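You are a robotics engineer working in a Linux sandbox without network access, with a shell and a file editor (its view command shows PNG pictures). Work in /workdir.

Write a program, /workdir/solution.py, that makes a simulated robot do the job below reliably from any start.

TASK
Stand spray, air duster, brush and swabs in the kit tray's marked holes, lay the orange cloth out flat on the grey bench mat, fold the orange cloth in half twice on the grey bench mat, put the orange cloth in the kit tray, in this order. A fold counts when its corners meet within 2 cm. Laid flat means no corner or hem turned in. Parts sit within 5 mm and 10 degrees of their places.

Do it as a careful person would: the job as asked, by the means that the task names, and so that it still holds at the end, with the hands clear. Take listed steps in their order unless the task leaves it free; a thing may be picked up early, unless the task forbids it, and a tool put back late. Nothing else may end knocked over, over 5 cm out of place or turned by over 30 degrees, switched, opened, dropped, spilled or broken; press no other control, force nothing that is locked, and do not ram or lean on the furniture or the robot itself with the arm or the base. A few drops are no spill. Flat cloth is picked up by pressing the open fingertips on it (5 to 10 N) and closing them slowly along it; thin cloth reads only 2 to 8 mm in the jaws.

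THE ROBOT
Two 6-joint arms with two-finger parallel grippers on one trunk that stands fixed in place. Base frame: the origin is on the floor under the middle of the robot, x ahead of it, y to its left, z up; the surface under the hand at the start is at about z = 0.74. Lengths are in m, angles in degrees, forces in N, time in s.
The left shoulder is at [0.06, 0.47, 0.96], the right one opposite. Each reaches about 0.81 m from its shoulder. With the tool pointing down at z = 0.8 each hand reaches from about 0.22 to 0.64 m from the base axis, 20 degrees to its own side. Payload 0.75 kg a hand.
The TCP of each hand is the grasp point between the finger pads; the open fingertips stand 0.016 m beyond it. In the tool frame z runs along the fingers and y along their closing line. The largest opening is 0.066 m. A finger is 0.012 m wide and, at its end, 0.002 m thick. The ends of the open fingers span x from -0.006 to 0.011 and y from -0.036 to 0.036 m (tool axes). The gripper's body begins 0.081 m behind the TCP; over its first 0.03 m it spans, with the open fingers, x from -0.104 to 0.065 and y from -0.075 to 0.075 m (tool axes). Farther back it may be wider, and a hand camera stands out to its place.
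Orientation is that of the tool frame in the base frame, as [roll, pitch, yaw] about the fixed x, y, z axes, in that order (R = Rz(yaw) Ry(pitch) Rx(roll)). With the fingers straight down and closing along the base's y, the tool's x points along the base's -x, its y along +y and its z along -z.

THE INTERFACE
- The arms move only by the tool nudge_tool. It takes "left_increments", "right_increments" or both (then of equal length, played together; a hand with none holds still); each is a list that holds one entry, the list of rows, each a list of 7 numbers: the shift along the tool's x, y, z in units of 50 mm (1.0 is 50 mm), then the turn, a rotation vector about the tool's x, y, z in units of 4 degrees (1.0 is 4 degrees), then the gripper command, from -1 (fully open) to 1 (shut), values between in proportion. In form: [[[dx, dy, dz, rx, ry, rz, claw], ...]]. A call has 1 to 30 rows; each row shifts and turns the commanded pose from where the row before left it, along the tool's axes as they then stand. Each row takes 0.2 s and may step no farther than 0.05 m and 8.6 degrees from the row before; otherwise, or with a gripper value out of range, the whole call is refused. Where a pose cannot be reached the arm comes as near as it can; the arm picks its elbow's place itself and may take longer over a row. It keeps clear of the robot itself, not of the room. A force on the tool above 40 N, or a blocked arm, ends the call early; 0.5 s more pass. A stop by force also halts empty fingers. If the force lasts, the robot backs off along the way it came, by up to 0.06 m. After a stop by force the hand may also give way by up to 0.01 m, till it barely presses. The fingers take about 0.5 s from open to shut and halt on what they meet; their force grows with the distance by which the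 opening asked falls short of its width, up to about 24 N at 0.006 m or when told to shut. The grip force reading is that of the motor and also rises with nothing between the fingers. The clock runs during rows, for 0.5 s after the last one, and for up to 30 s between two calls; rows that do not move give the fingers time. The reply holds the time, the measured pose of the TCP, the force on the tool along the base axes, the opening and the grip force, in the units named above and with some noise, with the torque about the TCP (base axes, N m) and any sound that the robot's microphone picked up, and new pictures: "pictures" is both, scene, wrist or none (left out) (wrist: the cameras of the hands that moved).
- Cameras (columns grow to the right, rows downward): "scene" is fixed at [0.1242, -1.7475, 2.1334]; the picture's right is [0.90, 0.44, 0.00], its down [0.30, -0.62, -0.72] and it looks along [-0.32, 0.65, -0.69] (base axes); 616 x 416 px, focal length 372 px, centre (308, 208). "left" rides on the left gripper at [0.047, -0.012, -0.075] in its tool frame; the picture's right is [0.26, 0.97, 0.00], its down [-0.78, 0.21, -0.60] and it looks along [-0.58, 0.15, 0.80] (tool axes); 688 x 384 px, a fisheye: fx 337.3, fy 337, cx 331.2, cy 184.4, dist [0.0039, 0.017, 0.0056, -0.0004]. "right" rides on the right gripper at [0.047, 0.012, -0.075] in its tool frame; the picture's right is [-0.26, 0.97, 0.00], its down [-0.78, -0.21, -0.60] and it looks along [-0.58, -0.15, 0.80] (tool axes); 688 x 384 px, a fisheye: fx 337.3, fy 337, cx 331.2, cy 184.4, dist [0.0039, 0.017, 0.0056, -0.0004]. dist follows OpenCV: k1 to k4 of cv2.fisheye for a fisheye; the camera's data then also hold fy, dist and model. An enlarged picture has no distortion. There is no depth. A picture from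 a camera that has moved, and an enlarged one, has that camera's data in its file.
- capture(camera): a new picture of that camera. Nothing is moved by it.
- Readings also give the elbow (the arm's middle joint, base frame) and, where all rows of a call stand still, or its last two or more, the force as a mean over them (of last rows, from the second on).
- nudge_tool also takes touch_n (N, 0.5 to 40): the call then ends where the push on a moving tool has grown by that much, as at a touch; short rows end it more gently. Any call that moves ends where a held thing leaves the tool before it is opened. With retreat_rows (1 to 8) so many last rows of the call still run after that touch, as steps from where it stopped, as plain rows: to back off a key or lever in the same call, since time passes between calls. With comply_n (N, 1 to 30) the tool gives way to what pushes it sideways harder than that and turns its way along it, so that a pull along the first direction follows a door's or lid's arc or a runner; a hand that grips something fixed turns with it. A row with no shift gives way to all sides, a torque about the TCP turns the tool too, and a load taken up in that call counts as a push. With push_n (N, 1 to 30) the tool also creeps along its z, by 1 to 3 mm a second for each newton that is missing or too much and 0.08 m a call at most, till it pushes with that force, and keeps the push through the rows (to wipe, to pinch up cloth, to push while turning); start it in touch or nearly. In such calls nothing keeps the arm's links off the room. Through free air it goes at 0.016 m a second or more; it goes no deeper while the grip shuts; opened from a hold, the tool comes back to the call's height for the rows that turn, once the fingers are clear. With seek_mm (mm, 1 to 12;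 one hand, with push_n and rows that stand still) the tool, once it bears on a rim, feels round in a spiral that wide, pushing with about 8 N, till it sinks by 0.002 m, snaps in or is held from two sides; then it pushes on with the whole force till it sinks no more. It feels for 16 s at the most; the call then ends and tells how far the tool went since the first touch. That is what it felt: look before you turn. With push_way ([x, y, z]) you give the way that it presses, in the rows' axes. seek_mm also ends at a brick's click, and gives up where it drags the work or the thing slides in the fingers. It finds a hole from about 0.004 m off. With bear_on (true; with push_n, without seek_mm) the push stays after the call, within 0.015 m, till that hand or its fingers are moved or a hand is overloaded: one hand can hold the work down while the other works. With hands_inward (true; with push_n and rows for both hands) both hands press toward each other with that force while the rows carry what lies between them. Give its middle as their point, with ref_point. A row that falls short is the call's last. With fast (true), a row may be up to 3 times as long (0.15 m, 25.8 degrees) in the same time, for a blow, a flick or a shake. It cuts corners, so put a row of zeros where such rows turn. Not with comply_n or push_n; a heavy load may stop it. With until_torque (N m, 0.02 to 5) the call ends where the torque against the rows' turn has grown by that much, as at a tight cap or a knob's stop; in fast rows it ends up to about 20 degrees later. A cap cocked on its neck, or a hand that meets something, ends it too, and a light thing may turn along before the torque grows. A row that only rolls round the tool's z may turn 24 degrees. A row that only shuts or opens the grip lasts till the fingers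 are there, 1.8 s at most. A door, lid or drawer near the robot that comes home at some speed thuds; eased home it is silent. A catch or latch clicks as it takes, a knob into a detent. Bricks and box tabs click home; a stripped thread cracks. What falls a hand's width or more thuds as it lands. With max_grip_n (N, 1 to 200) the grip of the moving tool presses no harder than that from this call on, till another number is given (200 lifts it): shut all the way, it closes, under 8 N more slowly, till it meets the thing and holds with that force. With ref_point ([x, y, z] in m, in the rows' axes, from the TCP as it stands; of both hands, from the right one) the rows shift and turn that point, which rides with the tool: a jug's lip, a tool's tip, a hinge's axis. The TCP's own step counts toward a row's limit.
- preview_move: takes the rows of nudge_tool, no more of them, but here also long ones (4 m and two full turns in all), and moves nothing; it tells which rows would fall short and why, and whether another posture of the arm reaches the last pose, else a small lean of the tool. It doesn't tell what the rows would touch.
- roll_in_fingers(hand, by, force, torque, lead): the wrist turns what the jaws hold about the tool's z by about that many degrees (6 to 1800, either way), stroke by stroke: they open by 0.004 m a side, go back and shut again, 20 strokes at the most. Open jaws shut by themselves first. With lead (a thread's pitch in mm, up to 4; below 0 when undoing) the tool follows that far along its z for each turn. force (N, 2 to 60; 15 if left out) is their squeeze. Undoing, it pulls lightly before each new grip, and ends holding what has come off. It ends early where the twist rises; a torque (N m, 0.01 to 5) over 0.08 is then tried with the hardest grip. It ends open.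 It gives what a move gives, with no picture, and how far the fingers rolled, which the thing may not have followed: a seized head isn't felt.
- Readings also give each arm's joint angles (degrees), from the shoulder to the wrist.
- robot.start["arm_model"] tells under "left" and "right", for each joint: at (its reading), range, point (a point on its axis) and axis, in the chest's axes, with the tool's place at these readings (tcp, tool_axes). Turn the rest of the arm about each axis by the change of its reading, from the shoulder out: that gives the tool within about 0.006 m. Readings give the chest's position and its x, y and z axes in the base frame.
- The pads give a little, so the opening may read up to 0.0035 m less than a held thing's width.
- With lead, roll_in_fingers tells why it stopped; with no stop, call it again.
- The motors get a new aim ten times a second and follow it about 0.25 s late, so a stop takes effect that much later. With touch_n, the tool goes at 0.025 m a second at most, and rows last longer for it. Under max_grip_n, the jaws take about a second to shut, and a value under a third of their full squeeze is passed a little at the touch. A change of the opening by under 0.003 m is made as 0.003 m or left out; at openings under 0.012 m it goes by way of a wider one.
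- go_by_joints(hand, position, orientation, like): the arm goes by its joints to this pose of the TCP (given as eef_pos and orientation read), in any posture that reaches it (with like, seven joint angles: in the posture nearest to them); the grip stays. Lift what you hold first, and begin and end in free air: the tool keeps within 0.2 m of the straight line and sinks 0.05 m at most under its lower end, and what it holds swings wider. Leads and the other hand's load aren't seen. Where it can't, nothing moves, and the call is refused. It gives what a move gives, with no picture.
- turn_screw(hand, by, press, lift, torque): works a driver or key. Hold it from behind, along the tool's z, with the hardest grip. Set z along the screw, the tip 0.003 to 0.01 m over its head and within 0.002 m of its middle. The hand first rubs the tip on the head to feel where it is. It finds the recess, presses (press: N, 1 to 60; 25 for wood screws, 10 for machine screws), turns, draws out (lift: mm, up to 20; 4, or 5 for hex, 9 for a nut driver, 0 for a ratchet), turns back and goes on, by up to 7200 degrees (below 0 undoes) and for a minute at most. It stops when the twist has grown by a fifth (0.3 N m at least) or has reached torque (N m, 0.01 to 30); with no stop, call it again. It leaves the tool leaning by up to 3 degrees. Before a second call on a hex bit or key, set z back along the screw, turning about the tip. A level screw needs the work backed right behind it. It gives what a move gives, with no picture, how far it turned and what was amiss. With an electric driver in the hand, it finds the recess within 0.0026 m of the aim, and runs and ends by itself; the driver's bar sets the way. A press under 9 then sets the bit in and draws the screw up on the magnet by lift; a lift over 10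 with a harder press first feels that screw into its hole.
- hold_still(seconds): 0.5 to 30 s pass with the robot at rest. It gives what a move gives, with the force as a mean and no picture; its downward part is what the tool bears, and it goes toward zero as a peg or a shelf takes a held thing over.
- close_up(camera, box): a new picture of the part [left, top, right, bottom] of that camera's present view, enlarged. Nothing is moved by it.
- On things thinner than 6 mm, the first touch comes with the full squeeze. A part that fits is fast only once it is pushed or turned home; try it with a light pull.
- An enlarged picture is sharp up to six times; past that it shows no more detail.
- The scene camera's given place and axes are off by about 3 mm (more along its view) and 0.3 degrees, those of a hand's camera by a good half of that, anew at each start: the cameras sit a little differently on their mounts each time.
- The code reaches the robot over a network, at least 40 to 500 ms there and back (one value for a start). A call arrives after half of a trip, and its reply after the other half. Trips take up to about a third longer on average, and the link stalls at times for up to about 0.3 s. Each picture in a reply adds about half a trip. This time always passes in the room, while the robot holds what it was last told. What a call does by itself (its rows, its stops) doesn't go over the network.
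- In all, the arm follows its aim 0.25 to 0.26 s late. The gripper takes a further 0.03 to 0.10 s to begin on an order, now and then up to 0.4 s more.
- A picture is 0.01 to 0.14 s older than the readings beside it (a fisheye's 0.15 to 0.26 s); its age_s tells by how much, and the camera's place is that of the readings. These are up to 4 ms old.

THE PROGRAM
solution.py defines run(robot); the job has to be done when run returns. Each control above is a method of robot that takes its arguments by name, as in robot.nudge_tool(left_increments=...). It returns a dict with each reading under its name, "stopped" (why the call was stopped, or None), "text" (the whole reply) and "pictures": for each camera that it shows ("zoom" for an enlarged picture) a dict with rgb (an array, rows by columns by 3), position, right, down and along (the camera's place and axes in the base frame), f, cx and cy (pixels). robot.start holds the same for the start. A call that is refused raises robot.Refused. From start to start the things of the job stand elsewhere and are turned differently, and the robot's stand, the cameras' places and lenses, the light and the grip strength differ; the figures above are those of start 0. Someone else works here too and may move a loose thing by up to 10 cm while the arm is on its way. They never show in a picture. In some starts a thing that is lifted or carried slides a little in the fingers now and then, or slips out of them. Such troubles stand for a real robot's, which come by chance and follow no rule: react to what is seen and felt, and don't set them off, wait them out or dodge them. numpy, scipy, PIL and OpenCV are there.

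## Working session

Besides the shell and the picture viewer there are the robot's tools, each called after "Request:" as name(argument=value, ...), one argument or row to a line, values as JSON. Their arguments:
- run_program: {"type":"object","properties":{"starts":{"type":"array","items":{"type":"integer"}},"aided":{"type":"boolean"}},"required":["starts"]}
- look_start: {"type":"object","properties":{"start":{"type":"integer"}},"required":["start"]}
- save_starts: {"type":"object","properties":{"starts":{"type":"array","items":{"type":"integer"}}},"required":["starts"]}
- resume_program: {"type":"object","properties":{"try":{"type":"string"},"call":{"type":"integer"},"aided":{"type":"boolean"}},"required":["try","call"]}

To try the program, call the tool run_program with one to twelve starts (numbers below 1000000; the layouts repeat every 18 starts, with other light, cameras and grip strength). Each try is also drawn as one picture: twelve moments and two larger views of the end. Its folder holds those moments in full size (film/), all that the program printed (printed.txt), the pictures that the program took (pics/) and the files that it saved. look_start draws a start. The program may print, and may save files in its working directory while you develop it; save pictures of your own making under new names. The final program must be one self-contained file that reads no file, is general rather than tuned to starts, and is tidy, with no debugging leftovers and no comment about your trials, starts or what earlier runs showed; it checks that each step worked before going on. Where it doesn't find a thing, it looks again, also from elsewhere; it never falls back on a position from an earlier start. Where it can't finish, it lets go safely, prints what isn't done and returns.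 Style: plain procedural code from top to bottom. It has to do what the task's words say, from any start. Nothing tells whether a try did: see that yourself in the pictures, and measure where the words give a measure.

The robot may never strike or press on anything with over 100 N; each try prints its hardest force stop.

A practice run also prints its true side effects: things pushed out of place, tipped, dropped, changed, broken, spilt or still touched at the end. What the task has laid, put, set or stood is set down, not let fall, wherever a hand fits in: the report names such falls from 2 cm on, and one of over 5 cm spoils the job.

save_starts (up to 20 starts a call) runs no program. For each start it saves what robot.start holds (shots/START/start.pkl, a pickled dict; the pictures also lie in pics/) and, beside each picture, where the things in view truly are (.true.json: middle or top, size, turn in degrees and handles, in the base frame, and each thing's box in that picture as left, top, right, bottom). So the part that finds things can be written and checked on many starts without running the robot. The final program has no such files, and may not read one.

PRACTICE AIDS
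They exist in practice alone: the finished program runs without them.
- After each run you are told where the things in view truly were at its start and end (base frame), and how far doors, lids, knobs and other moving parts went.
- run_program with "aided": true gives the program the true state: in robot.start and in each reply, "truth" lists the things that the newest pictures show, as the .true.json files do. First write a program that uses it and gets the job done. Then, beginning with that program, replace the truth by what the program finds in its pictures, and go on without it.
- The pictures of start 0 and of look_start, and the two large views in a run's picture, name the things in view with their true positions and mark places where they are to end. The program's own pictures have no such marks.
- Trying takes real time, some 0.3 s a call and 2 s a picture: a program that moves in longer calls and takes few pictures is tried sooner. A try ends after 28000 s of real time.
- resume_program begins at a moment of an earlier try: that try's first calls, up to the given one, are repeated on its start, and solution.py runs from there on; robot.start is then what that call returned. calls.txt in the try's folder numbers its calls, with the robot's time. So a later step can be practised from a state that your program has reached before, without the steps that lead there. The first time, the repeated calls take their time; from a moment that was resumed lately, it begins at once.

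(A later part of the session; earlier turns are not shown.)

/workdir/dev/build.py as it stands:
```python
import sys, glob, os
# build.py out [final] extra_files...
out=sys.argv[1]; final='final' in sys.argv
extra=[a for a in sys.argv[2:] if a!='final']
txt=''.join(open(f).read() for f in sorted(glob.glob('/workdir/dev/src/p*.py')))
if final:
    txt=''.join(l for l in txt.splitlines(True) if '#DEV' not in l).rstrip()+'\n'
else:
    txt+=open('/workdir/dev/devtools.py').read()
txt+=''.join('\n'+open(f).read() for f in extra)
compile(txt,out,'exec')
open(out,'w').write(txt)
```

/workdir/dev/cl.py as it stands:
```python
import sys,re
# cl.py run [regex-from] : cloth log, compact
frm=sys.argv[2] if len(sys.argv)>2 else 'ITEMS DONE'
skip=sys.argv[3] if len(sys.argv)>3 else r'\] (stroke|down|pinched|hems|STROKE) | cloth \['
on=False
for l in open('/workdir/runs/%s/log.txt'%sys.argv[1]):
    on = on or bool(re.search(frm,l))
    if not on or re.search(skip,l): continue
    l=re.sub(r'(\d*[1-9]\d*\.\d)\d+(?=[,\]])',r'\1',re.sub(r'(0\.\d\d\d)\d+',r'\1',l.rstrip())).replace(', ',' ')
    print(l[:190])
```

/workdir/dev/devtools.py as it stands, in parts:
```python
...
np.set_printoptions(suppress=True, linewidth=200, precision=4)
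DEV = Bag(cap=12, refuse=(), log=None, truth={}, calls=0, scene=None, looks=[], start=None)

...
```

```bash
cd /workdir; cat dev/src/p70_cloth.py dev/src/p80_run.py
```

```text
# ---------------------------------------------------------------- laying the cloth out

# The share of its way that the held hem has gone at each height. The cloth trails taut all along.
LAY = [(0, 1.03), (0.2, 0.99), (0.68, 0.845), (0.88, 0.789), (1, 0.766)]


def tray_side():
    """The y of the tray's left side."""
    return to_base(world.tray, box_points(*((-half, half) for half in TRAY_HALF), (0, 0)))[:, 1].max()


def work_centre():
    return np.array([0.42, max(0.0, tray_side() + 0.23), TABLE])


def plan_lay(holds, half, outward):
    """The longest clear way to hang the cloth up and draw it out over the mat, outward or toward the robot; or None."""
    frame = (0.0, work_centre()[1], 0.0)
    aside = frame[1] - half - SHOULDER["right"][1]
    for reach in (0.72, 0.70, 0.68, 0.66):
        far = SHOULDER["right"][0] + np.sqrt((reach if outward else reach + 0.03) ** 2 - aside ** 2)
        if outward:
            begin, end, pitches = 0.25, min(far, 0.61), (0, 0, 10, 20, 25)
        else:
            begin, end, pitches = min(far, 0.66), max(0.28, world.mat[0] - MAT_HALF[0] + 0.065), (28, 22, 0, -20, -25)
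        way = [(0.42, 1.0, half - 0.01, 0), (begin, 1.05, half, pitches[0])]
        way += [(begin + share * (end - begin), z, half, pitch) for (share, z), pitch in zip(LAY, pitches)]
        paths = abreast(frame, way, holds)
        poses = {hand: [leaning(hand, *place) for place in path] for hand, path in paths.items()}
        if (all(feasible(hand, poses[hand][3:], 0.03, least=0) for hand in HANDS)
                and min(map(hands_gap, *poses.values())) > 0.025):
            return paths
    return None


def plan_lift(shape, hem):
    """The best pinches for both hands at the ends of a stretch of the outline and their way from there, or None."""
    best = None
    for ends in (hem.ends, hem.ends[::-1]):
        if 210 < bearing(ends[0] - ends[1]) % 360 < 330:
            continue
        ways = [pinches(hand, shape, end, ends[0] - ends[1])[:10] for hand, end in zip(HANDS, ends)]
        for grips in sorted(product(*ways), key=lambda pair: pair[0].cost + pair[1].cost):
            across = grips[0].point - grips[1].point
            swing = (270 - bearing(across)) % 360 - 180
            outward = np.cross(across, UP) @ (shape.middle - grips[0].point) < 0
            span = min(norm(first - second) for first in grips[0].tips for second in grips[1].tips)
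            half = (span + hem.length - norm(ends[0] - ends[1])) / 2 + 0.005
            loss = 0.5 * (grips[0].cost + grips[1].cost) + 0.0001 * abs(swing)
            paths = ((best is None or loss < best.loss) and half > 0.065
                     and all(abs(grip.yaw + swing + 45 * SIDE[hand]) < 135 for hand, grip in zip(HANDS, grips))
                     and hands_gap(*(tip_pose(grip.point, grip.axes) for grip in grips)) > 0.03
                     and plan_lay({hand: tool(grip.yaw + swing) for hand, grip in zip(HANDS, grips)}, half, outward))
            if paths:
                loss += 0.5 * max(0, CLOTH + 0.01 - abs(paths["left"][-1][0] - paths["left"][1][0])[0])
                if best is None or loss < best.loss:
                    best = Bag(grips=dict(zip(HANDS, grips)), paths=paths, loss=loss)
                    best.about = (round(float(swing)), bool(outward), round(float(half), 3), [int(g.yaw) for g in grips])  #DEV
    return best


def lift_and_lay(plan):
    """Hangs the cloth from both hands and draws it out over the mat. Returns where the held hem then lies."""
    pinch({hand: (grip.point, grip.axes) for hand, grip in plan.grips.items()})
    glide({hand: [(at_height(grip.point, ABOVE_ALL), grip.axes)] for hand, grip in plan.grips.items()}, 0.03)
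    glide({hand: path[:2] for hand, path in plan.paths.items()}, 0.03, rest=2)
    carried()  #DEV
    glide({hand: path[2:] for hand, path in plan.paths.items()}, 0.03)
    carried()  #DEV
    unpinch(HANDS, 0.03)
    return np.array([at_height(path[-1][0], TABLE) for path in plan.paths.values()])


def plan_stroke(shape):
    """The longest way to draw the open cloth along by the corners of its near or its far hem, or None."""
    form = four_corners(shape)
    if shape.cover < 0.83 or form.sides.min() < 0.25 or abs(form.turned) > 15:
        return None
    along = unit(form.corners[1:3].sum(0) - form.corners[::3].sum(0))
    lengths = [length for length in (0.08, 0.065, 0.05, 0.035, 0.02) if length > 0.7 * (CLOTH - form.sides[::2].min())]
    for length, (way, ends) in product(lengths, ((1, [2, 1]), (-1, [3, 0]))):
        corners, plan = form.corners[ends], {}
        for hand, corner in zip(HANDS, corners):
            outward = np.cross(UP, along) * SIDE[hand]
            near = level_grid(corner[:2] - 0.05, corner[:2] + 0.05, TABLE, CELL).reshape(-1, 3)
            start = near[np.argmin(norm(near - corner + 0.018 * (way * along + outward)) + (depth_in(shape, near) < 0.015))]
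            end = corners.mean(0) + length * way * along + (CLOTH / 2 + 0.004) * outward + start - corner
            for pitch, yaw in product(way * np.array([10, 20, 30, 40]), SIDE[hand] * np.array([0, -30, -60])):
                axes = tool(yaw, pitch)
                if hand not in plan and feasible(hand, [tip_pose(point, axes) for point in np.linspace(start, end, 3)], 0.02):
                    plan[hand] = start, end, axes
        if (len(plan) == 2 and norm(corners[0] - corners[1]) > 0.275 and form.bends[ends].min() > 50
                and within_mat([end for _, end, _ in plan.values()], 0.035)):
            return plan
    return None


def stroke_out(plan):
    """Slides the cloth along under the fingertips, which pulls out ripples and unrolls what is tucked under behind."""
    stroke(plan, 0.014)
    glide({hand: [(tip(hand) + 0.05 * UP, axes)] for hand, (_, _, axes) in plan.items()}, 0.02)


def draw(shape, point, end, low):
    """Takes a point of the cloth's outline to another place with one hand. Returns whether a hand could."""
    for hand in sorted(HANDS, key=lambda hand: norm(end - SHOULDER[hand])):
        for grip in pinches(hand, shape, point, np.zeros(3))[:1] if norm((end - SHOULDER[hand])[:2]) < 0.68 else ():
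            log("fetch", hand, grip.point, end)  #DEV
            park(OTHER[hand])
            pinch({hand: (grip.point, grip.axes)})
            end = end + grip.point - point
            high = TABLE + 0.04 if low and room(np.linspace(grip.point, end, 12) + 0.04 * UP).min() > 0.06 else ABOVE_ALL
            glide({hand: [(at_height(grip.point, high), grip.axes), (at_height(end, high), grip.axes),
                          (at_height(end, TABLE + 0.025), grip.axes)]}, 0.025)
            unpinch([hand])
            return True
    return False


def free_hem(shape, hems):
    """Draws one of these hems along by its end to where both hands can take it. Returns whether that was possible."""
    for length, hem, way in product((0.03, 0.06, 0.09), hems, (1, -1)):
        first, last = hem.ends[::way]
        shift = length * unit(first - last)
        there = Bag(depth=shape.depth, origin=shape.origin + shift, middle=shape.middle + shift)
        end = first + shift + 0.02 * unit(shift)
        if (within_mat(end, 0.03) and room(end + 0.05 * UP) > 0.04 and plan_lift(there, Bag(ends=hem.ends + shift, length=hem.length))
                and draw(shape, first, end, low=True)):
            return True
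    return False


def fetch(shape):
    """Draws the cloth to the middle of the free mat, and a small bundle open. Returns whether a hand could get at it."""
    centre = work_centre()
    shift, bundle = centre - shape.middle, norm(shape.outline - shape.middle).max() < 0.125
    if bundle and norm(shift) < 0.12:
        shift = np.array([-0.1, 0.28, 0.0])
        points = sorted(shape.outline[::12], key=lambda point: point @ (-1, 1, 0))
    else:
        points = sorted(shape.outline[::12], key=lambda point: -point @ shift)
    return any(draw(shape, point, np.clip(point + shift, (0.3, centre[1] - 0.12, 0), (0.55, centre[1] + 0.22, 1)), not bundle)
               for point in points)


def within_mat(points, margin=0.0):
    return (abs(to_frame(world.mat, points)[..., :2]) < np.subtract(MAT_HALF, margin)).all()


def on_mat(shape):
    return within_mat(shape.outline) and room(shape.outline + 0.01 * UP).min() > 0


def lies_flat(shape, slack):
    """Whether the cloth lies square to the robot as a full square, with no corner or hem turned in."""
    form = four_corners(shape)
    return (on_mat(shape) and abs(form.turned) < 20
            and shape.cover > 0.95 - 2 * slack and form.bends.min() > 61 - 500 * slack and form.dent < 0.012 + slack
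            and form.sides.min() > CLOTH - 0.013 - slack and form.diagonals.min() > np.sqrt(2) * CLOTH - 0.014 - slack)


def lay_anew(shape, tried):
    """Lifts the cloth by its likeliest hem and lays it, or else fetches it nearer. Returns where the held hem lies."""
    hems = likely_hems(shape)
    # A stretch that was held last time, or missed, without the cloth coming open is less likely a hem.
    for hem in hems:
        hem.score -= (norm(tried[:, :, None] - hem.ends).min(1).max(1) < 0.07).sum() * (0.08 if shape.cover < 0.8 else 0.05)
    hems = sorted(hems, key=lambda hem: -hem.score)[:5]
    value, plan = -1, None
    for hem in hems:
        option = plan_lift(shape, hem) if hem.score - 0.03 > value else None
        if option and hem.score - option.loss > value:
            value, plan = hem.score - option.loss, option
    log("hems", [(round(float(each.score), 3), each.ends[:, :2].round(3).tolist()) for each in hems[:3]], value, plan and (plan.about, round(float(plan.paths['left'][1][0][0]), 3), round(float(plan.paths['left'][-1][0][0]), 3), [(g.point[:2].round(3).tolist(), int(g.yaw)) for g in plan.grips.values()]))  #DEV
    if plan is None or (value < hems[0].score - 0.09 and not world.fetched):
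        better = [hem for hem in hems if hem.score > max(value + 0.08, 0.27)]
        moved = not world.fetched and free_hem(shape, better)
        world.fetched = True
        if moved or ((plan is None or norm(shape.middle - work_centre()) > 0.06) and fetch(shape)):
            return tried[:0]
        if plan is None:
            raise Failed("no hand can get at the orange cloth")
    world.fetched = False
    try:
        return lift_and_lay(plan)[None]
    except Missed as trouble:
        log("MISSED", trouble)  #DEV
        drop_cloth()
        return np.vstack([tried, [[grip.point for grip in plan.grips.values()]]])


def lay_out(shape):
    """Lays the cloth anew and strokes it out until it is flat. Returns its silhouette."""
    # If the cloth lies folded already, its near side is no hem.
    tried, strokes, world.fetched = four_corners(shape).corners[None, ::3], 0, False
    for attempt in range(30):
        if lies_flat(shape, 0.001 * np.clip(attempt - 5, 0, 8)) and len(plan_first_fold(shape)) == 2:
            return shape
        DEV.attempts = getattr(DEV, "attempts", 0) + 1  #DEV
        if DEV.attempts > DEV.cap: break  #DEV
        plan = plan_stroke(shape) if strokes < 3 else None
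        try:
            if plan:
                strokes, tried = strokes + 1, tried + (plan["left"][1] - plan["left"][0]) / 2
                log("STROKE", [(a[:2].round(3).tolist(), b[:2].round(3).tolist(), tool_angles(h, c).round().tolist()) for h, (a, b, c) in plan.items()])  #DEV
                stroke_out(plan)
            else:
                strokes, tried = 0, lay_anew(shape, tried)
        except Missed as trouble:
            log("MISSED", trouble)  #DEV
            drop_cloth()
        shape = see_cloth(work_centre())
    raise Failed("the orange cloth could not be laid out flat")


# ---------------------------------------------------------------- folding

def on_outline(shape, point, way):
    """Where the outline crosses the line that goes from inside through a point."""
    line = point + np.arange(-0.03, 0.03, 0.0005)[:, None] * way
    return line[max(np.count_nonzero(depth_in(shape, line) > CELL / 2) - 1, 0)]


def side_middles(shape):
    """The middles of the outline's left and right side, and the direction from the left to the right one."""
    corners = four_corners(shape).corners
    rightward = unit(corners[:2].sum(0) - corners[2:].sum(0))
    return on_outline(shape, corners[2:].mean(0), -rightward), on_outline(shape, corners[:2].mean(0), rightward), rightward


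def plan_first_fold(shape):
    """The pinches at the middles of the left and the right hem, as far as the hands can get there."""
    *middles, rightward = side_middles(shape)
    plan = {}
    for (hand, middle), pitch in product(zip(HANDS, middles), (8, 16, 24, 32)):
        inward = SIDE[hand] * rightward
        point, axes = middle + 0.018 * inward, tool(bearing(inward), pitch)
        if hand not in plan and feasible(hand, [tip_pose(point, axes)], 0.05):
            plan[hand] = point, axes
    return plan


# The way of the fingertips as they lay the hanging halves down toward the robot: x, z and the pitch of each hand.
FIRST_LAY = [(0.52, 0.895, 15), (0.39, 0.775, (14, 28)), (0.355, 0.758, (8, 30)), (0.325, 0.754, (3, 30))]


def fold_first(shape):
    """Lifts the cloth by both ends of its middle line and lays it as a strip, closed toward the robot.

    Returns its silhouette.
    """
    plan = plan_first_fold(shape)
    pinch(plan, 0.05)
    holds, half = {hand: tool(-90 * SIDE[hand], 8) for hand in HANDS}, CLOTH / 2 - 0.011
    left, right = (plan[hand][0] for hand in HANDS)
    here = (*(left + right)[:2] / 2, np.radians(bearing(left - right) - 90))
    there = (0.0, min(max(0.085, tray_side() + 0.3), world.mat[1] + MAT_HALF[1] - 0.175), 0.0)
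    glide(abreast(here, [(0, 0.84, half, 0), (0, 0.91, half, 0)], holds), 0.025)
    glide(abreast(there, [(x, 0.935, half, 15) for x in (0.555, 0.535)], holds), 0.025)
    carried()  #DEV
    steer(abreast(there, [(x, z, half, pitch) for x, z, pitch in FIRST_LAY], holds))
    unpinch(HANDS, 0.03, back=0.02)
    return see_cloth((0.40, there[1]), 2, 0.42)


def folded_once(shape):
    form = four_corners(shape)
    return (on_mat(shape) and abs(form.sides[1::2] - CLOTH).max() < 0.014 and 0.14 < form.sides[::2].min()
            and form.sides[::2].max() < 0.169 and form.dent < 0.014 and form.bulge < 0.022 and abs(form.turned) < 12)


def flap_length():
    """How far the end of the strip stands up beyond the left hand's fingertips, as the right hand's camera sees it."""
    axes, beside = pose("left")[1], np.outer((-1, 1), np.arange(0.02, 0.031, 0.002)).reshape(-1, 1)
    points = tip("left") - np.arange(-0.02, 0.06, 0.001)[:, None, None] * axes[:, 2] + beside * axes[:, 0]
    lengths = 0.001 * (cloth_votes([look("right", WIDE)], points)[0] > 0.5).sum(0) - 0.02
    log("flap", lengths * 1000)  #DEV
    return lengths.reshape(2, -1).mean(1).max()


# The way of the fingertips that carry the strip's left end over: how far before its right end, z, and the
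# tool's lean. On the way down, the length of the flap is added.
UP_AND_OVER = [(0.277, 0.78, 38), (0.24, 0.815, 22), (0.165, 0.835, 15)]
DOWN_AGAIN = [(0.075, 0.815, 10), (0.027, 0.785, 5), (0.005, 0.765, 0)]
OFF = [(0.01, 0.775, 0), (-0.008, 0.82, 0)]


def fold_second(shape):
    """Folds the strip's left half over the right one. Returns the square's silhouette."""
    def along(way, more=0.0):
        return {"left": [(at_height(end - (before + more) * rightward, z), facing("left", rightward, lean))
                         for before, z, lean in way]}

    order_y()  #DEV
    start, end, rightward = side_middles(shape)
    log("ends", start, end)  #DEV
    glide({"right": [(at_height(end + 0.14 * rightward, 0.95), tool(bearing(-rightward), 48))]}, 0.045)
    scoop("left", start, rightward, SCOOP)
    end = end + np.cross(UP, rightward) * ((tip("left") - start) @ np.cross(UP, rightward) + 0.004)
    pat("scooped")  #DEV
    steer(along(UP_AND_OVER), 0.03)
    steer(along(DOWN_AGAIN, np.clip(flap_length(), 0.012, 0.045)), 0.03)
    film(end + [0, 0.06, 0.04], 0.13)  #DEV
    open_gently(["left"], 0.03)
    pat("opened")  #DEV
    glide(along(OFF), 0.015)
    pat("off")  #DEV
    film(end + [0, 0.06, 0.04], 0.13)  #DEV
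    corner, axes = end - 0.04 * np.cross(UP, rightward), tool(bearing(-rightward) - 180)
    world.jaws["left"] = 0.045
    glide({"left": [(at_height(corner - 0.075 * rightward, z), axes) for z in (0.83, SWEEP + 0.006)]}, 0.03)
    steer({"left": [(at_height(corner - before * rightward, SWEEP), axes) for before in (0.06, 0.0)]}, 0.02)
    return see_cloth(end - 0.08 * rightward, 3, 0.34)


SWEEP = TABLE + 0.03


def folded_twice(strip, shape):
    """Whether the strip has become a square, its upper half neither standing out at the corners nor falling short."""
    before, form = four_corners(strip).corners, four_corners(shape)
    rightward = side_middles(strip)[2]
    crease = ((shape.outline - before.mean(0)) @ rightward).min()
    log("square", norm(form.corners - before)[:2] * 1000, crease * 1000)  #DEV
    return (on_mat(shape) and norm(form.corners - before)[:2].max() < 0.019 and -0.004 < crease < 0.016
            and 0.135 < form.sides.min() and form.sides.max() < 0.172 and max(form.dent, form.bulge) < 0.016)


# ---------------------------------------------------------------- putting the cloth in the tray

# The way of the fingertips in the tray's frame, over its left wall and down into the basin, with the tool's lean.
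INTO_TRAY = [((-0.015, 0.15, 0.82), -15), ((-0.03, 0.06, 0.83), -3),
             ((-0.028, -0.005, 0.82), 3), ((-0.024, -0.03, 0.795), 4), ((-0.024, -0.028, 0.765), 4)]
CARRY_LEAN = 33
STOW_AT = 0.022


def stowed(shape):
    """Whether the cloth lies in the tray's basin, still folded."""
    return basin_depth(shape.outline).min() > -0.008 and 0.22 < shape.cover < 0.3 and four_corners(shape).sides.max() < 0.18


def draw_into_tray(shape):
    """Takes the folded cloth by its right side and draws it low over the tray's wall.

    It stays flat that way, so its layers keep their places. Returns whether it lies well.
    """
    hand, (_, edge, ahead) = "right", side_middles(shape)
    park("left")
    find_tray_again()
    scoop(hand, edge + STOW_AT * np.cross(UP, ahead), -ahead, DEEP_SCOOP)
    pat("scooped")  #DEV
    path = [(to_base(world.tray, point), tool(yaw + np.degrees(world.tray[2]), 0, CARRY_LEAN)) for point, yaw in INTO_TRAY]
    path.insert(0, (at_height(tip(hand) + 0.015 * unit(path[0][0] - tip(hand)), tip(hand)[2] + 0.012), facing(hand, -ahead, CARRY_LEAN)))
    steer({hand: path}, 0.03)
    film((world.tray[0] - 0.03, world.tray[1], 0.78), 0.15, "down")  #DEV
    open_gently([hand], 0.044)
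    pat("opened")  #DEV
    steer({hand: [(to_base(world.tray, (-0.02, -0.085, 0.803)), pose(hand)[1])]}, 0.02)
    pat("off")  #DEV
    views = watch(to_base(world.tray, (-0.04, 0.06, 0)), 0.4, [hand])
    film((world.tray[0] - 0.03, world.tray[1], 0.78), 0.15, "end")  #DEV
    shape = silhouette(views, TABLE + 0.016)
    report(shape)  #DEV
    pat("end")  #DEV
    return shape is not None and stowed(shape)


# ---------------------------------------------------------------- the job

def fold_and_stow(shape):
    """One go at folding the flat cloth twice and putting it in the tray. Returns whether all of that came out true."""
    strip = fold_first(shape)
    log("FOLDED1", folded_once(strip))  #DEV
    order_y()  #DEV
    if not folded_once(strip):
        return False
    shape = fold_second(strip)
    pat("mat")  #DEV
    film(shape.middle + 0.02 * UP, 0.12, "square")  #DEV
    log("FOLDED2", folded_twice(strip, shape))  #DEV
    if DEV.start in DEV.refuse: DEV.refuse = (); return False  #DEV
    if not folded_twice(strip, shape):
        return False
    world.done += 1
    return draw_into_tray(shape)


def put_cloth_away():
    world.heap = []
    park(*HANDS)
    for _ in range(6):
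        world.done = len(ITEMS)
        DEV.attempts = 0  #DEV
        shape = lay_out(see_cloth(work_centre()))
        world.done += 1
        log("FLAT")  #DEV
        try:
            if fold_and_stow(shape):
                log("END")  #DEV
                return
        except Missed as trouble:
            log("MISSED", trouble)  #DEV
            drop_cloth()
    raise Failed("the orange cloth did not keep its folds")


def let_go_of_all():
    for hand in list(world.held):
        put_down(hand)
        world.jaws[hand] = OPEN
        move({hand: [pose(hand)]}, rest=3)
    drop_cloth()


def run(robot):
    robot = Spy(robot)  #DEV
    begin(robot)
    steps = ["stand the %s in its hole" % name for name in ITEMS]
    steps += ["lay the cloth out flat", "fold it twice", "put it in the kit tray"]
    try:
        take_stock(calibrate())
        log('calibrated', world.debug, world.mat, world.tray); pickle.dump((world.error, world.mat, world.tray, world.cast), open('cal.pkl', 'wb'))  #DEV
        for name in ITEMS:
            stand_item(name)
            world.done += 1
        log('ITEMS DONE')  #DEV
        put_cloth_away()
    except (Failed, robot.Refused) as trouble:
        log('FAILED', trouble)  #DEV
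        print("Stopped because %s. Not done: %s." % (trouble, "; ".join(steps[world.done:])))
        let_go_of_all()
    park(*HANDS)
```

```bash
cd /workdir; sed -i 's/DEV = Bag(cap=12, refuse=()/DEV = Bag(cap=12, refuse=(3, 7)/' dev/devtools.py; python3 dev/build.py solution.py; python3 -c "import ast;ast.parse(open('solution.py').read())"; cat dev/sum.sh
```

```text
# per-run summary of the cloth part
for r in "$@"; do for d in /workdir/runs/$r; do n=$(basename $d); echo "== $n"; python3 /workdir/dev/cl.py $n "ITEMS DONE|FAILED" '\] (stroke|down|pinched|hems|carried|scoop|ends|PAT (steer|opened|off|scooped)|TEXT) | cloth \[|left the tool' | awk '/FLAT/{f=1} /SEEN/&&!f{printf "%s ", $5; next} /TRUE/&&!f{next} /STROKE/{printf "S "; next} /fetch/{printf "F "; next} {print}' | grep -v "TRUE" | sed 's/tips .*//' | cut -c1-150; done; done
```

Request:
run_program(
  starts=[0,11,15,9,3,16,7,12],
  aided=true,
)

```text
start 0: the program ran to its end; ended at 599 s after 449 calls; force stops 0; side effects: none; picture: runs/121_start0/film.png
truly, at the start (base frame, m): screen spray bottle middle [0.547, 0.112, 0.795], turned 65.0 degrees; air duster can middle [0.482, 0.249, 0.802], turned -32.0 degrees; keyboard brush middle [0.28, 0.198, 0.788], turned -90.0 degrees; swab tube middle [0.412, 0.275, 0.783], turned 47.0 degrees; orange cloth middle [0.438, -0.013, 0.761], its own corners [[0.341, 0.014, 0.764], [0.435, -0.032, 0.743], [0.41, -0.093, 0.793], [0.514, 0.125, 0.743]], 30% lying open; grey bench mat top [0.484, -0.048, 0.74], turned -90.0 degrees; kit tray top [0.315, -0.29, 0.744], turned -90.0 degrees; kit tray middle [0.355, -0.29, 0.757], turned -90.0 degrees
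truly, at the end (base frame, m): screen spray bottle middle [0.471, -0.212, 0.799], turned 35.0 degrees; air duster can middle [0.473, -0.269, 0.806], turned -119.0 degrees; keyboard brush middle [0.472, -0.321, 0.792], turned -101.0 degrees; swab tube middle [0.47, -0.371, 0.787], turned 9.0 degrees; orange cloth middle [0.307, -0.292, 0.759], its own corners [[0.363, -0.373, 0.747], [0.37, -0.372, 0.754], [0.379, -0.382, 0.76], [0.384, -0.358, 0.763]], 26% lying open; grey bench mat top [0.484, -0.048, 0.74], turned -90.0 degrees; kit tray top [0.315, -0.29, 0.744], turned -90.0 degrees; kit tray middle [0.355, -0.29, 0.757], turned -90.0 degrees; key cap middle [0.315, -0.527, 0.757], turned -90.0 degrees; key cap middle [0.275, -0.527, 0.757], turned 0.0 degrees; key cap middle [0.355, -0.527, 0.757], turned -90.0 degrees; key cap middle [0.395, -0.527, 0.757], turned -90.0 degrees; key cap middle [0.435, -0.527, 0.757], turned -90.0 degrees; key cap middle [0.315, -0.565, 0.757], turned -90.0 degrees; key cap middle [0.275, -0.565, 0.757], turned -90.0 degrees; key cap middle [0.355, -0.565, 0.757], turned 0.0 degrees

start 11: the program ran to its end; ended at 988 s after 684 calls; force stops 0; side effects: none; picture: runs/121_start11/film.png
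truly, at the start (base frame, m): screen spray bottle middle [0.29, 0.302, 0.795], turned -54.0 degrees; air duster can middle [0.367, 0.264, 0.802], turned 29.0 degrees; keyboard brush middle [0.23, 0.274, 0.788], turned -114.0 degrees; swab tube middle [0.468, 0.357, 0.783], turned -91.0 degrees; orange cloth middle [0.372, 0.11, 0.762], its own corners [[0.272, 0.152, 0.75], [0.363, 0.085, 0.743], [0.35, 0.027, 0.777], [0.44, 0.232, 0.742]], 30% lying open; grey bench mat top [0.484, 0.052, 0.74], turned -90.0 degrees; kit tray top [0.315, -0.19, 0.744], turned -90.0 degrees; kit tray middle [0.355, -0.19, 0.757], turned -90.0 degrees; key cap middle [0.355, -0.427, 0.757], turned -90.0 degrees
truly, at the end (base frame, m): screen spray bottle middle [0.471, -0.112, 0.799], turned 147.0 degrees; air duster can middle [0.471, -0.168, 0.806], turned 121.0 degrees; keyboard brush middle [0.472, -0.221, 0.792], turned 173.0 degrees; swab tube middle [0.471, -0.27, 0.787], turned -177.0 degrees; orange cloth middle [0.313, -0.201, 0.759], its own corners [[0.39, -0.257, 0.769], [0.393, -0.277, 0.762], [0.391, -0.266, 0.75], [0.363, -0.268, 0.747]], 26% lying open; grey bench mat top [0.484, 0.052, 0.74], turned -90.0 degrees; kit tray top [0.315, -0.19, 0.744], turned -90.0 degrees; key cap middle [0.315, -0.427, 0.757], turned -90.0 degrees; key cap middle [0.355, -0.427, 0.757], turned -90.0 degrees; key cap middle [0.275, -0.427, 0.757], turned 0.0 degrees; key cap middle [0.395, -0.427, 0.757], turned -90.0 degrees; kit tray middle [0.355, -0.19, 0.757], turned -90.0 degrees; key cap middle [0.315, -0.465, 0.757], turned -90.0 degrees; key cap middle [0.435, -0.427, 0.757], turned -90.0 degrees; key cap middle [0.355, -0.465, 0.757], turned 0.0 degrees; key cap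 middle [0.275, -0.465, 0.757], turned -90.0 degrees

start 15: the program ran to its end; ended at 828 s after 533 calls; force stops 0; side effects: none; picture: runs/121_start15/film.png
truly, at the start (base frame, m): screen spray bottle middle [0.586, 0.384, 0.795], turned 99.0 degrees; air duster can middle [0.646, 0.276, 0.802], turned -20.0 degrees; keyboard brush middle [0.421, 0.257, 0.788], turned -70.0 degrees; swab tube middle [0.287, 0.373, 0.783], turned 10.0 degrees; orange cloth middle [0.393, 0.093, 0.761], its own corners [[0.308, 0.158, 0.745], [0.378, 0.067, 0.743], [0.352, 0.034, 0.775], [0.463, 0.199, 0.743]], 29% lying open; grey bench mat top [0.534, 0.052, 0.74], turned -90.0 degrees; kit tray top [0.365, -0.19, 0.744], turned -90.0 degrees; kit tray middle [0.405, -0.19, 0.757], turned -90.0 degrees; key cap middle [0.325, -0.427, 0.757], turned 0.0 degrees; key cap middle [0.365, -0.427, 0.757], turned -90.0 degrees; key cap middle [0.405, -0.427, 0.757], turned -90.0 degrees; key cap middle [0.445, -0.427, 0.757], turned -90.0 degrees; key cap middle [0.325, -0.465, 0.757], turned -90.0 degrees; key cap middle [0.365, -0.465, 0.757], turned -90.0 degrees
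truly, at the end (base frame, m): screen spray bottle middle [0.522, -0.112, 0.799], turned -72.0 degrees; air duster can middle [0.52, -0.169, 0.806], turned -89.0 degrees; keyboard brush middle [0.522, -0.223, 0.792], turned 110.0 degrees; swab tube middle [0.523, -0.269, 0.787], turned 170.0 degrees; orange cloth middle [0.362, -0.196, 0.758], its own corners [[0.432, -0.268, 0.747], [0.427, -0.281, 0.755], [0.432, -0.281, 0.762], [0.432, -0.26, 0.767]], 26% lying open; grey bench mat top [0.534, 0.052, 0.74], turned -90.0 degrees; kit tray top [0.365, -0.19, 0.744], turned -90.0 degrees; key cap middle [0.325, -0.427, 0.757], turned 0.0 degrees; key cap middle [0.365, -0.427, 0.757], turned -90.0 degrees; key cap middle [0.405, -0.427, 0.757], turned -90.0 degrees; key cap middle [0.325, -0.465, 0.757], turned -90.0 degrees; key cap middle [0.365, -0.465, 0.757], turned -90.0 degrees; key cap middle [0.445, -0.427, 0.757], turned -90.0 degrees; key cap middle [0.405, -0.465, 0.757], turned 0.0 degrees; kit tray middle [0.405, -0.19, 0.757], turned -90.0 degrees; key cap middle [0.325, -0.503, 0.757], turned -90.0 degrees

start 9: the program ran to its end; ended at 828 s after 574 calls; force stops 0; side effects: none; picture: runs/121_start9/film.png
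truly, at the start (base frame, m): screen spray bottle middle [0.466, 0.182, 0.795], turned -77.0 degrees; air duster can middle [0.426, 0.121, 0.802], turned -93.0 degrees; keyboard brush middle [0.298, 0.14, 0.788], turned -81.0 degrees; swab tube middle [0.715, 0.263, 0.783], turned -104.0 degrees; orange cloth middle [0.527, -0.023, 0.759], its own corners [[0.425, -0.002, 0.769], [0.529, -0.041, 0.743], [0.587, -0.159, 0.743], [0.575, 0.112, 0.743]], 35% lying open; grey bench mat top [0.584, -0.048, 0.74], turned -90.0 degrees; kit tray top [0.415, -0.29, 0.744], turned -90.0 degrees; kit tray middle [0.455, -0.29, 0.757], turned -90.0 degrees
truly, at the end (base frame, m): screen spray bottle middle [0.571, -0.211, 0.799], turned 1.0 degrees; air duster can middle [0.571, -0.267, 0.806], turned -57.0 degrees; keyboard brush middle [0.571, -0.323, 0.792], turned -75.0 degrees; swab tube middle [0.571, -0.371, 0.787], turned -105.0 degrees; orange cloth middle [0.409, -0.297, 0.758], its own corners [[0.476, -0.373, 0.747], [0.479, -0.374, 0.753], [0.489, -0.377, 0.76], [0.489, -0.355, 0.77]], 25% lying open; grey bench mat top [0.584, -0.048, 0.74], turned -90.0 degrees; kit tray top [0.415, -0.29, 0.744], turned -90.0 degrees; kit tray middle [0.455, -0.29, 0.757], turned -90.0 degrees; key cap middle [0.375, -0.527, 0.757], turned 0.0 degrees; key cap middle [0.415, -0.527, 0.757], turned -90.0 degrees; key cap middle [0.455, -0.527, 0.757], turned -90.0 degrees; key cap middle [0.375, -0.565, 0.757], turned -90.0 degrees; key cap middle [0.415, -0.565, 0.757], turned -90.0 degrees; key cap middle [0.495, -0.527, 0.757], turned -90.0 degrees; key cap middle [0.455, -0.565, 0.757], turned 0.0 degrees; key cap middle [0.375, -0.603, 0.757], turned -90.0 degrees

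start 3: the program ran to its end; ended at 1151 s after 795 calls; force stops 0; side effects: none; picture: runs/121_start3/film.png
truly, at the start (base frame, m): screen spray bottle middle [0.25, 0.086, 0.795], turned -34.0 degrees; air duster can middle [0.247, 0.177, 0.802], turned -113.0 degrees; keyboard brush middle [0.245, 0.243, 0.788], turned -92.0 degrees; swab tube middle [0.631, 0.269, 0.783], turned -39.0 degrees; orange cloth middle [0.429, 0.0, 0.76], its own corners [[0.332, 0.03, 0.766], [0.433, -0.022, 0.743], [0.466, -0.143, 0.743], [0.5, 0.121, 0.743]], 32% lying open; grey bench mat top [0.534, -0.048, 0.74], turned -90.0 degrees; kit tray top [0.365, -0.29, 0.744], turned -90.0 degrees; kit tray middle [0.405, -0.29, 0.757], turned -90.0 degrees; key cap middle [0.365, -0.527, 0.757], turned -90.0 degrees; key cap middle [0.405, -0.527, 0.757], turned -90.0 degrees; key cap middle [0.325, -0.527, 0.757], turned 0.0 degrees; key cap middle [0.445, -0.527, 0.757], turned -90.0 degrees
truly, at the end (base frame, m): screen spray bottle middle [0.52, -0.212, 0.799], turned -172.0 degrees; air duster can middle [0.521, -0.269, 0.806], turned -161.0 degrees; keyboard brush middle [0.521, -0.321, 0.792], turned -151.0 degrees; swab tube middle [0.521, -0.369, 0.787], turned -56.0 degrees; orange cloth middle [0.357, -0.296, 0.759], its own corners [[0.426, -0.381, 0.764], [0.422, -0.38, 0.756], [0.414, -0.374, 0.747], [0.428, -0.363, 0.768]], 25% lying open; grey bench mat top [0.534, -0.048, 0.74], turned -90.0 degrees; kit tray top [0.365, -0.29, 0.744], turned -90.0 degrees; kit tray middle [0.405, -0.29, 0.757], turned -90.0 degrees; key cap middle [0.325, -0.527, 0.757], turned 0.0 degrees; key cap middle [0.365, -0.527, 0.757], turned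 -90.0 degrees; key cap middle [0.405, -0.527, 0.757], turned -90.0 degrees; key cap middle [0.445, -0.527, 0.757], turned -90.0 degrees; key cap middle [0.325, -0.565, 0.757], turned -90.0 degrees; key cap middle [0.365, -0.565, 0.757], turned -90.0 degrees; key cap middle [0.405, -0.565, 0.757], turned 0.0 degrees; key cap middle [0.485, -0.527, 0.757], turned -90.0 degrees

start 16: the program ran to its end; ended at 1278 s after 843 calls; force stops 0; side effects: none; picture: runs/121_start16/film.png
truly, at the start (base frame, m): screen spray bottle middle [0.397, 0.301, 0.795], turned -101.0 degrees; air duster can middle [0.396, 0.239, 0.802], turned 99.0 degrees; keyboard brush middle [0.376, 0.172, 0.788], turned -50.0 degrees; swab tube middle [0.233, 0.231, 0.783], turned 39.0 degrees; orange cloth middle [0.414, 0.042, 0.759], its own corners [[0.312, 0.064, 0.768], [0.415, 0.025, 0.743], [0.481, -0.082, 0.745], [0.461, 0.175, 0.743]], 35% lying open; grey bench mat top [0.484, 0.002, 0.74], turned -90.0 degrees; kit tray top [0.315, -0.24, 0.744], turned -90.0 degrees; kit tray middle [0.355, -0.24, 0.757], turned -90.0 degrees; key cap middle [0.315, -0.477, 0.757], turned -90.0 degrees; key cap middle [0.355, -0.477, 0.757], turned -90.0 degrees; key cap middle [0.275, -0.477, 0.757], turned 0.0 degrees; key cap middle [0.395, -0.477, 0.757], turned -90.0 degrees
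truly, at the end (base frame, m): screen spray bottle middle [0.471, -0.161, 0.799], turned 150.0 degrees; air duster can middle [0.47, -0.218, 0.806], turned 14.0 degrees; keyboard brush middle [0.471, -0.272, 0.792], turned -39.0 degrees; swab tube middle [0.47, -0.322, 0.787], turned 32.0 degrees; orange cloth middle [0.307, -0.248, 0.758], its own corners [[0.38, -0.321, 0.752], [0.373, -0.323, 0.747], [0.385, -0.308, 0.763], [0.385, -0.329, 0.755]], 25% lying open; grey bench mat top [0.484, 0.002, 0.74], turned -90.0 degrees; kit tray top [0.314, -0.24, 0.744], turned -90.0 degrees; kit tray middle [0.354, -0.24, 0.757], turned -90.0 degrees; key cap middle [0.315, -0.477, 0.757], turned -90.0 degrees; key cap middle [0.275, -0.477, 0.757], turned 0.0 degrees; key cap middle [0.355, -0.477, 0.757], turned -90.0 degrees; key cap middle [0.395, -0.477, 0.757], turned -90.0 degrees; key cap middle [0.315, -0.515, 0.757], turned -90.0 degrees; key cap middle [0.435, -0.477, 0.757], turned -90.0 degrees; key cap middle [0.275, -0.515, 0.757], turned -90.0 degrees; key cap middle [0.355, -0.515, 0.757], turned 0.0 degrees

start 7: the program ran to its end; ended at 868 s after 568 calls; force stops 0; side effects: none; picture: runs/121_start7/film.png
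truly, at the start (base frame, m): screen spray bottle middle [0.363, 0.187, 0.795], turned -124.0 degrees; air duster can middle [0.335, 0.271, 0.802], turned -105.0 degrees; keyboard brush middle [0.296, 0.125, 0.788], turned -62.0 degrees; swab tube middle [0.485, 0.272, 0.783], turned -114.0 degrees; orange cloth middle [0.461, -0.021, 0.76], its own corners [[0.362, -0.011, 0.766], [0.455, -0.037, 0.743], [0.509, -0.158, 0.743], [0.508, 0.126, 0.743]], 35% lying open; grey bench mat top [0.584, -0.048, 0.74], turned -90.0 degrees; kit tray top [0.415, -0.29, 0.744], turned -90.0 degrees; kit tray middle [0.455, -0.29, 0.757], turned -90.0 degrees
truly, at the end (base frame, m): screen spray bottle middle [0.572, -0.212, 0.799], turned -166.0 degrees; air duster can middle [0.572, -0.268, 0.806], turned -48.0 degrees; keyboard brush middle [0.573, -0.322, 0.792], turned -55.0 degrees; swab tube middle [0.571, -0.37, 0.787], turned -152.0 degrees; orange cloth middle [0.408, -0.295, 0.759], its own corners [[0.475, -0.368, 0.754], [0.485, -0.37, 0.747], [0.488, -0.354, 0.759], [0.461, -0.364, 0.747]], 26% lying open; grey bench mat top [0.584, -0.048, 0.74], turned -90.0 degrees; kit tray top [0.415, -0.29, 0.744], turned -90.0 degrees; kit tray middle [0.455, -0.29, 0.757], turned -90.0 degrees; key cap middle [0.375, -0.527, 0.757], turned 0.0 degrees; key cap middle [0.415, -0.527, 0.757], turned -90.0 degrees; key cap middle [0.455, -0.527, 0.757], turned -90.0 degrees; key cap middle [0.375, -0.565, 0.757], turned -90.0 degrees; key cap middle [0.415, -0.565, 0.757], turned -90.0 degrees; key cap middle [0.495, -0.527, 0.757], turned -90.0 degrees; key cap middle [0.455, -0.565, 0.757], turned 0.0 degrees; key cap middle [0.375, -0.603, 0.757], turned -90.0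 degrees

start 12: the program ran to its end; ended at 577 s after 381 calls; force stops 0; side effects: none; picture: runs/121_start12/film.png
truly, at the start (base frame, m): screen spray bottle middle [0.428, 0.122, 0.795], turned -157.0 degrees; air duster can middle [0.564, 0.149, 0.802], turned 89.0 degrees; keyboard brush middle [0.396, 0.191, 0.788], turned -76.0 degrees; swab tube middle [0.319, 0.071, 0.783], turned 22.0 degrees; orange cloth middle [0.421, -0.092, 0.76], its own corners [[0.321, -0.07, 0.767], [0.424, -0.109, 0.743], [0.498, -0.231, 0.743], [0.48, 0.042, 0.743]], 36% lying open; grey bench mat top [0.534, -0.148, 0.74], turned -90.0 degrees; kit tray top [0.365, -0.39, 0.744], turned -90.0 degrees; kit tray middle [0.405, -0.39, 0.757], turned -90.0 degrees
truly, at the end (base frame, m): screen spray bottle middle [0.52, -0.312, 0.799], turned -139.0 degrees; air duster can middle [0.521, -0.367, 0.806], turned -26.0 degrees; keyboard brush middle [0.522, -0.421, 0.792], turned 40.0 degrees; swab tube middle [0.523, -0.471, 0.787], turned 33.0 degrees; orange cloth middle [0.362, -0.395, 0.759], its own corners [[0.444, -0.449, 0.767], [0.428, -0.467, 0.747], [0.434, -0.469, 0.751], [0.443, -0.474, 0.758]], 26% lying open; grey bench mat top [0.534, -0.148, 0.74], turned -90.0 degrees; kit tray top [0.365, -0.39, 0.744], turned -90.0 degrees; kit tray middle [0.405, -0.39, 0.757], turned -90.0 degrees; key cap middle [0.325, -0.627, 0.757], turned 0.0 degrees; key cap middle [0.365, -0.627, 0.757], turned -90.0 degrees; key cap middle [0.405, -0.627, 0.757], turned -90.0 degrees; key cap middle [0.445, -0.627, 0.757], turned -90.0 degrees
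```

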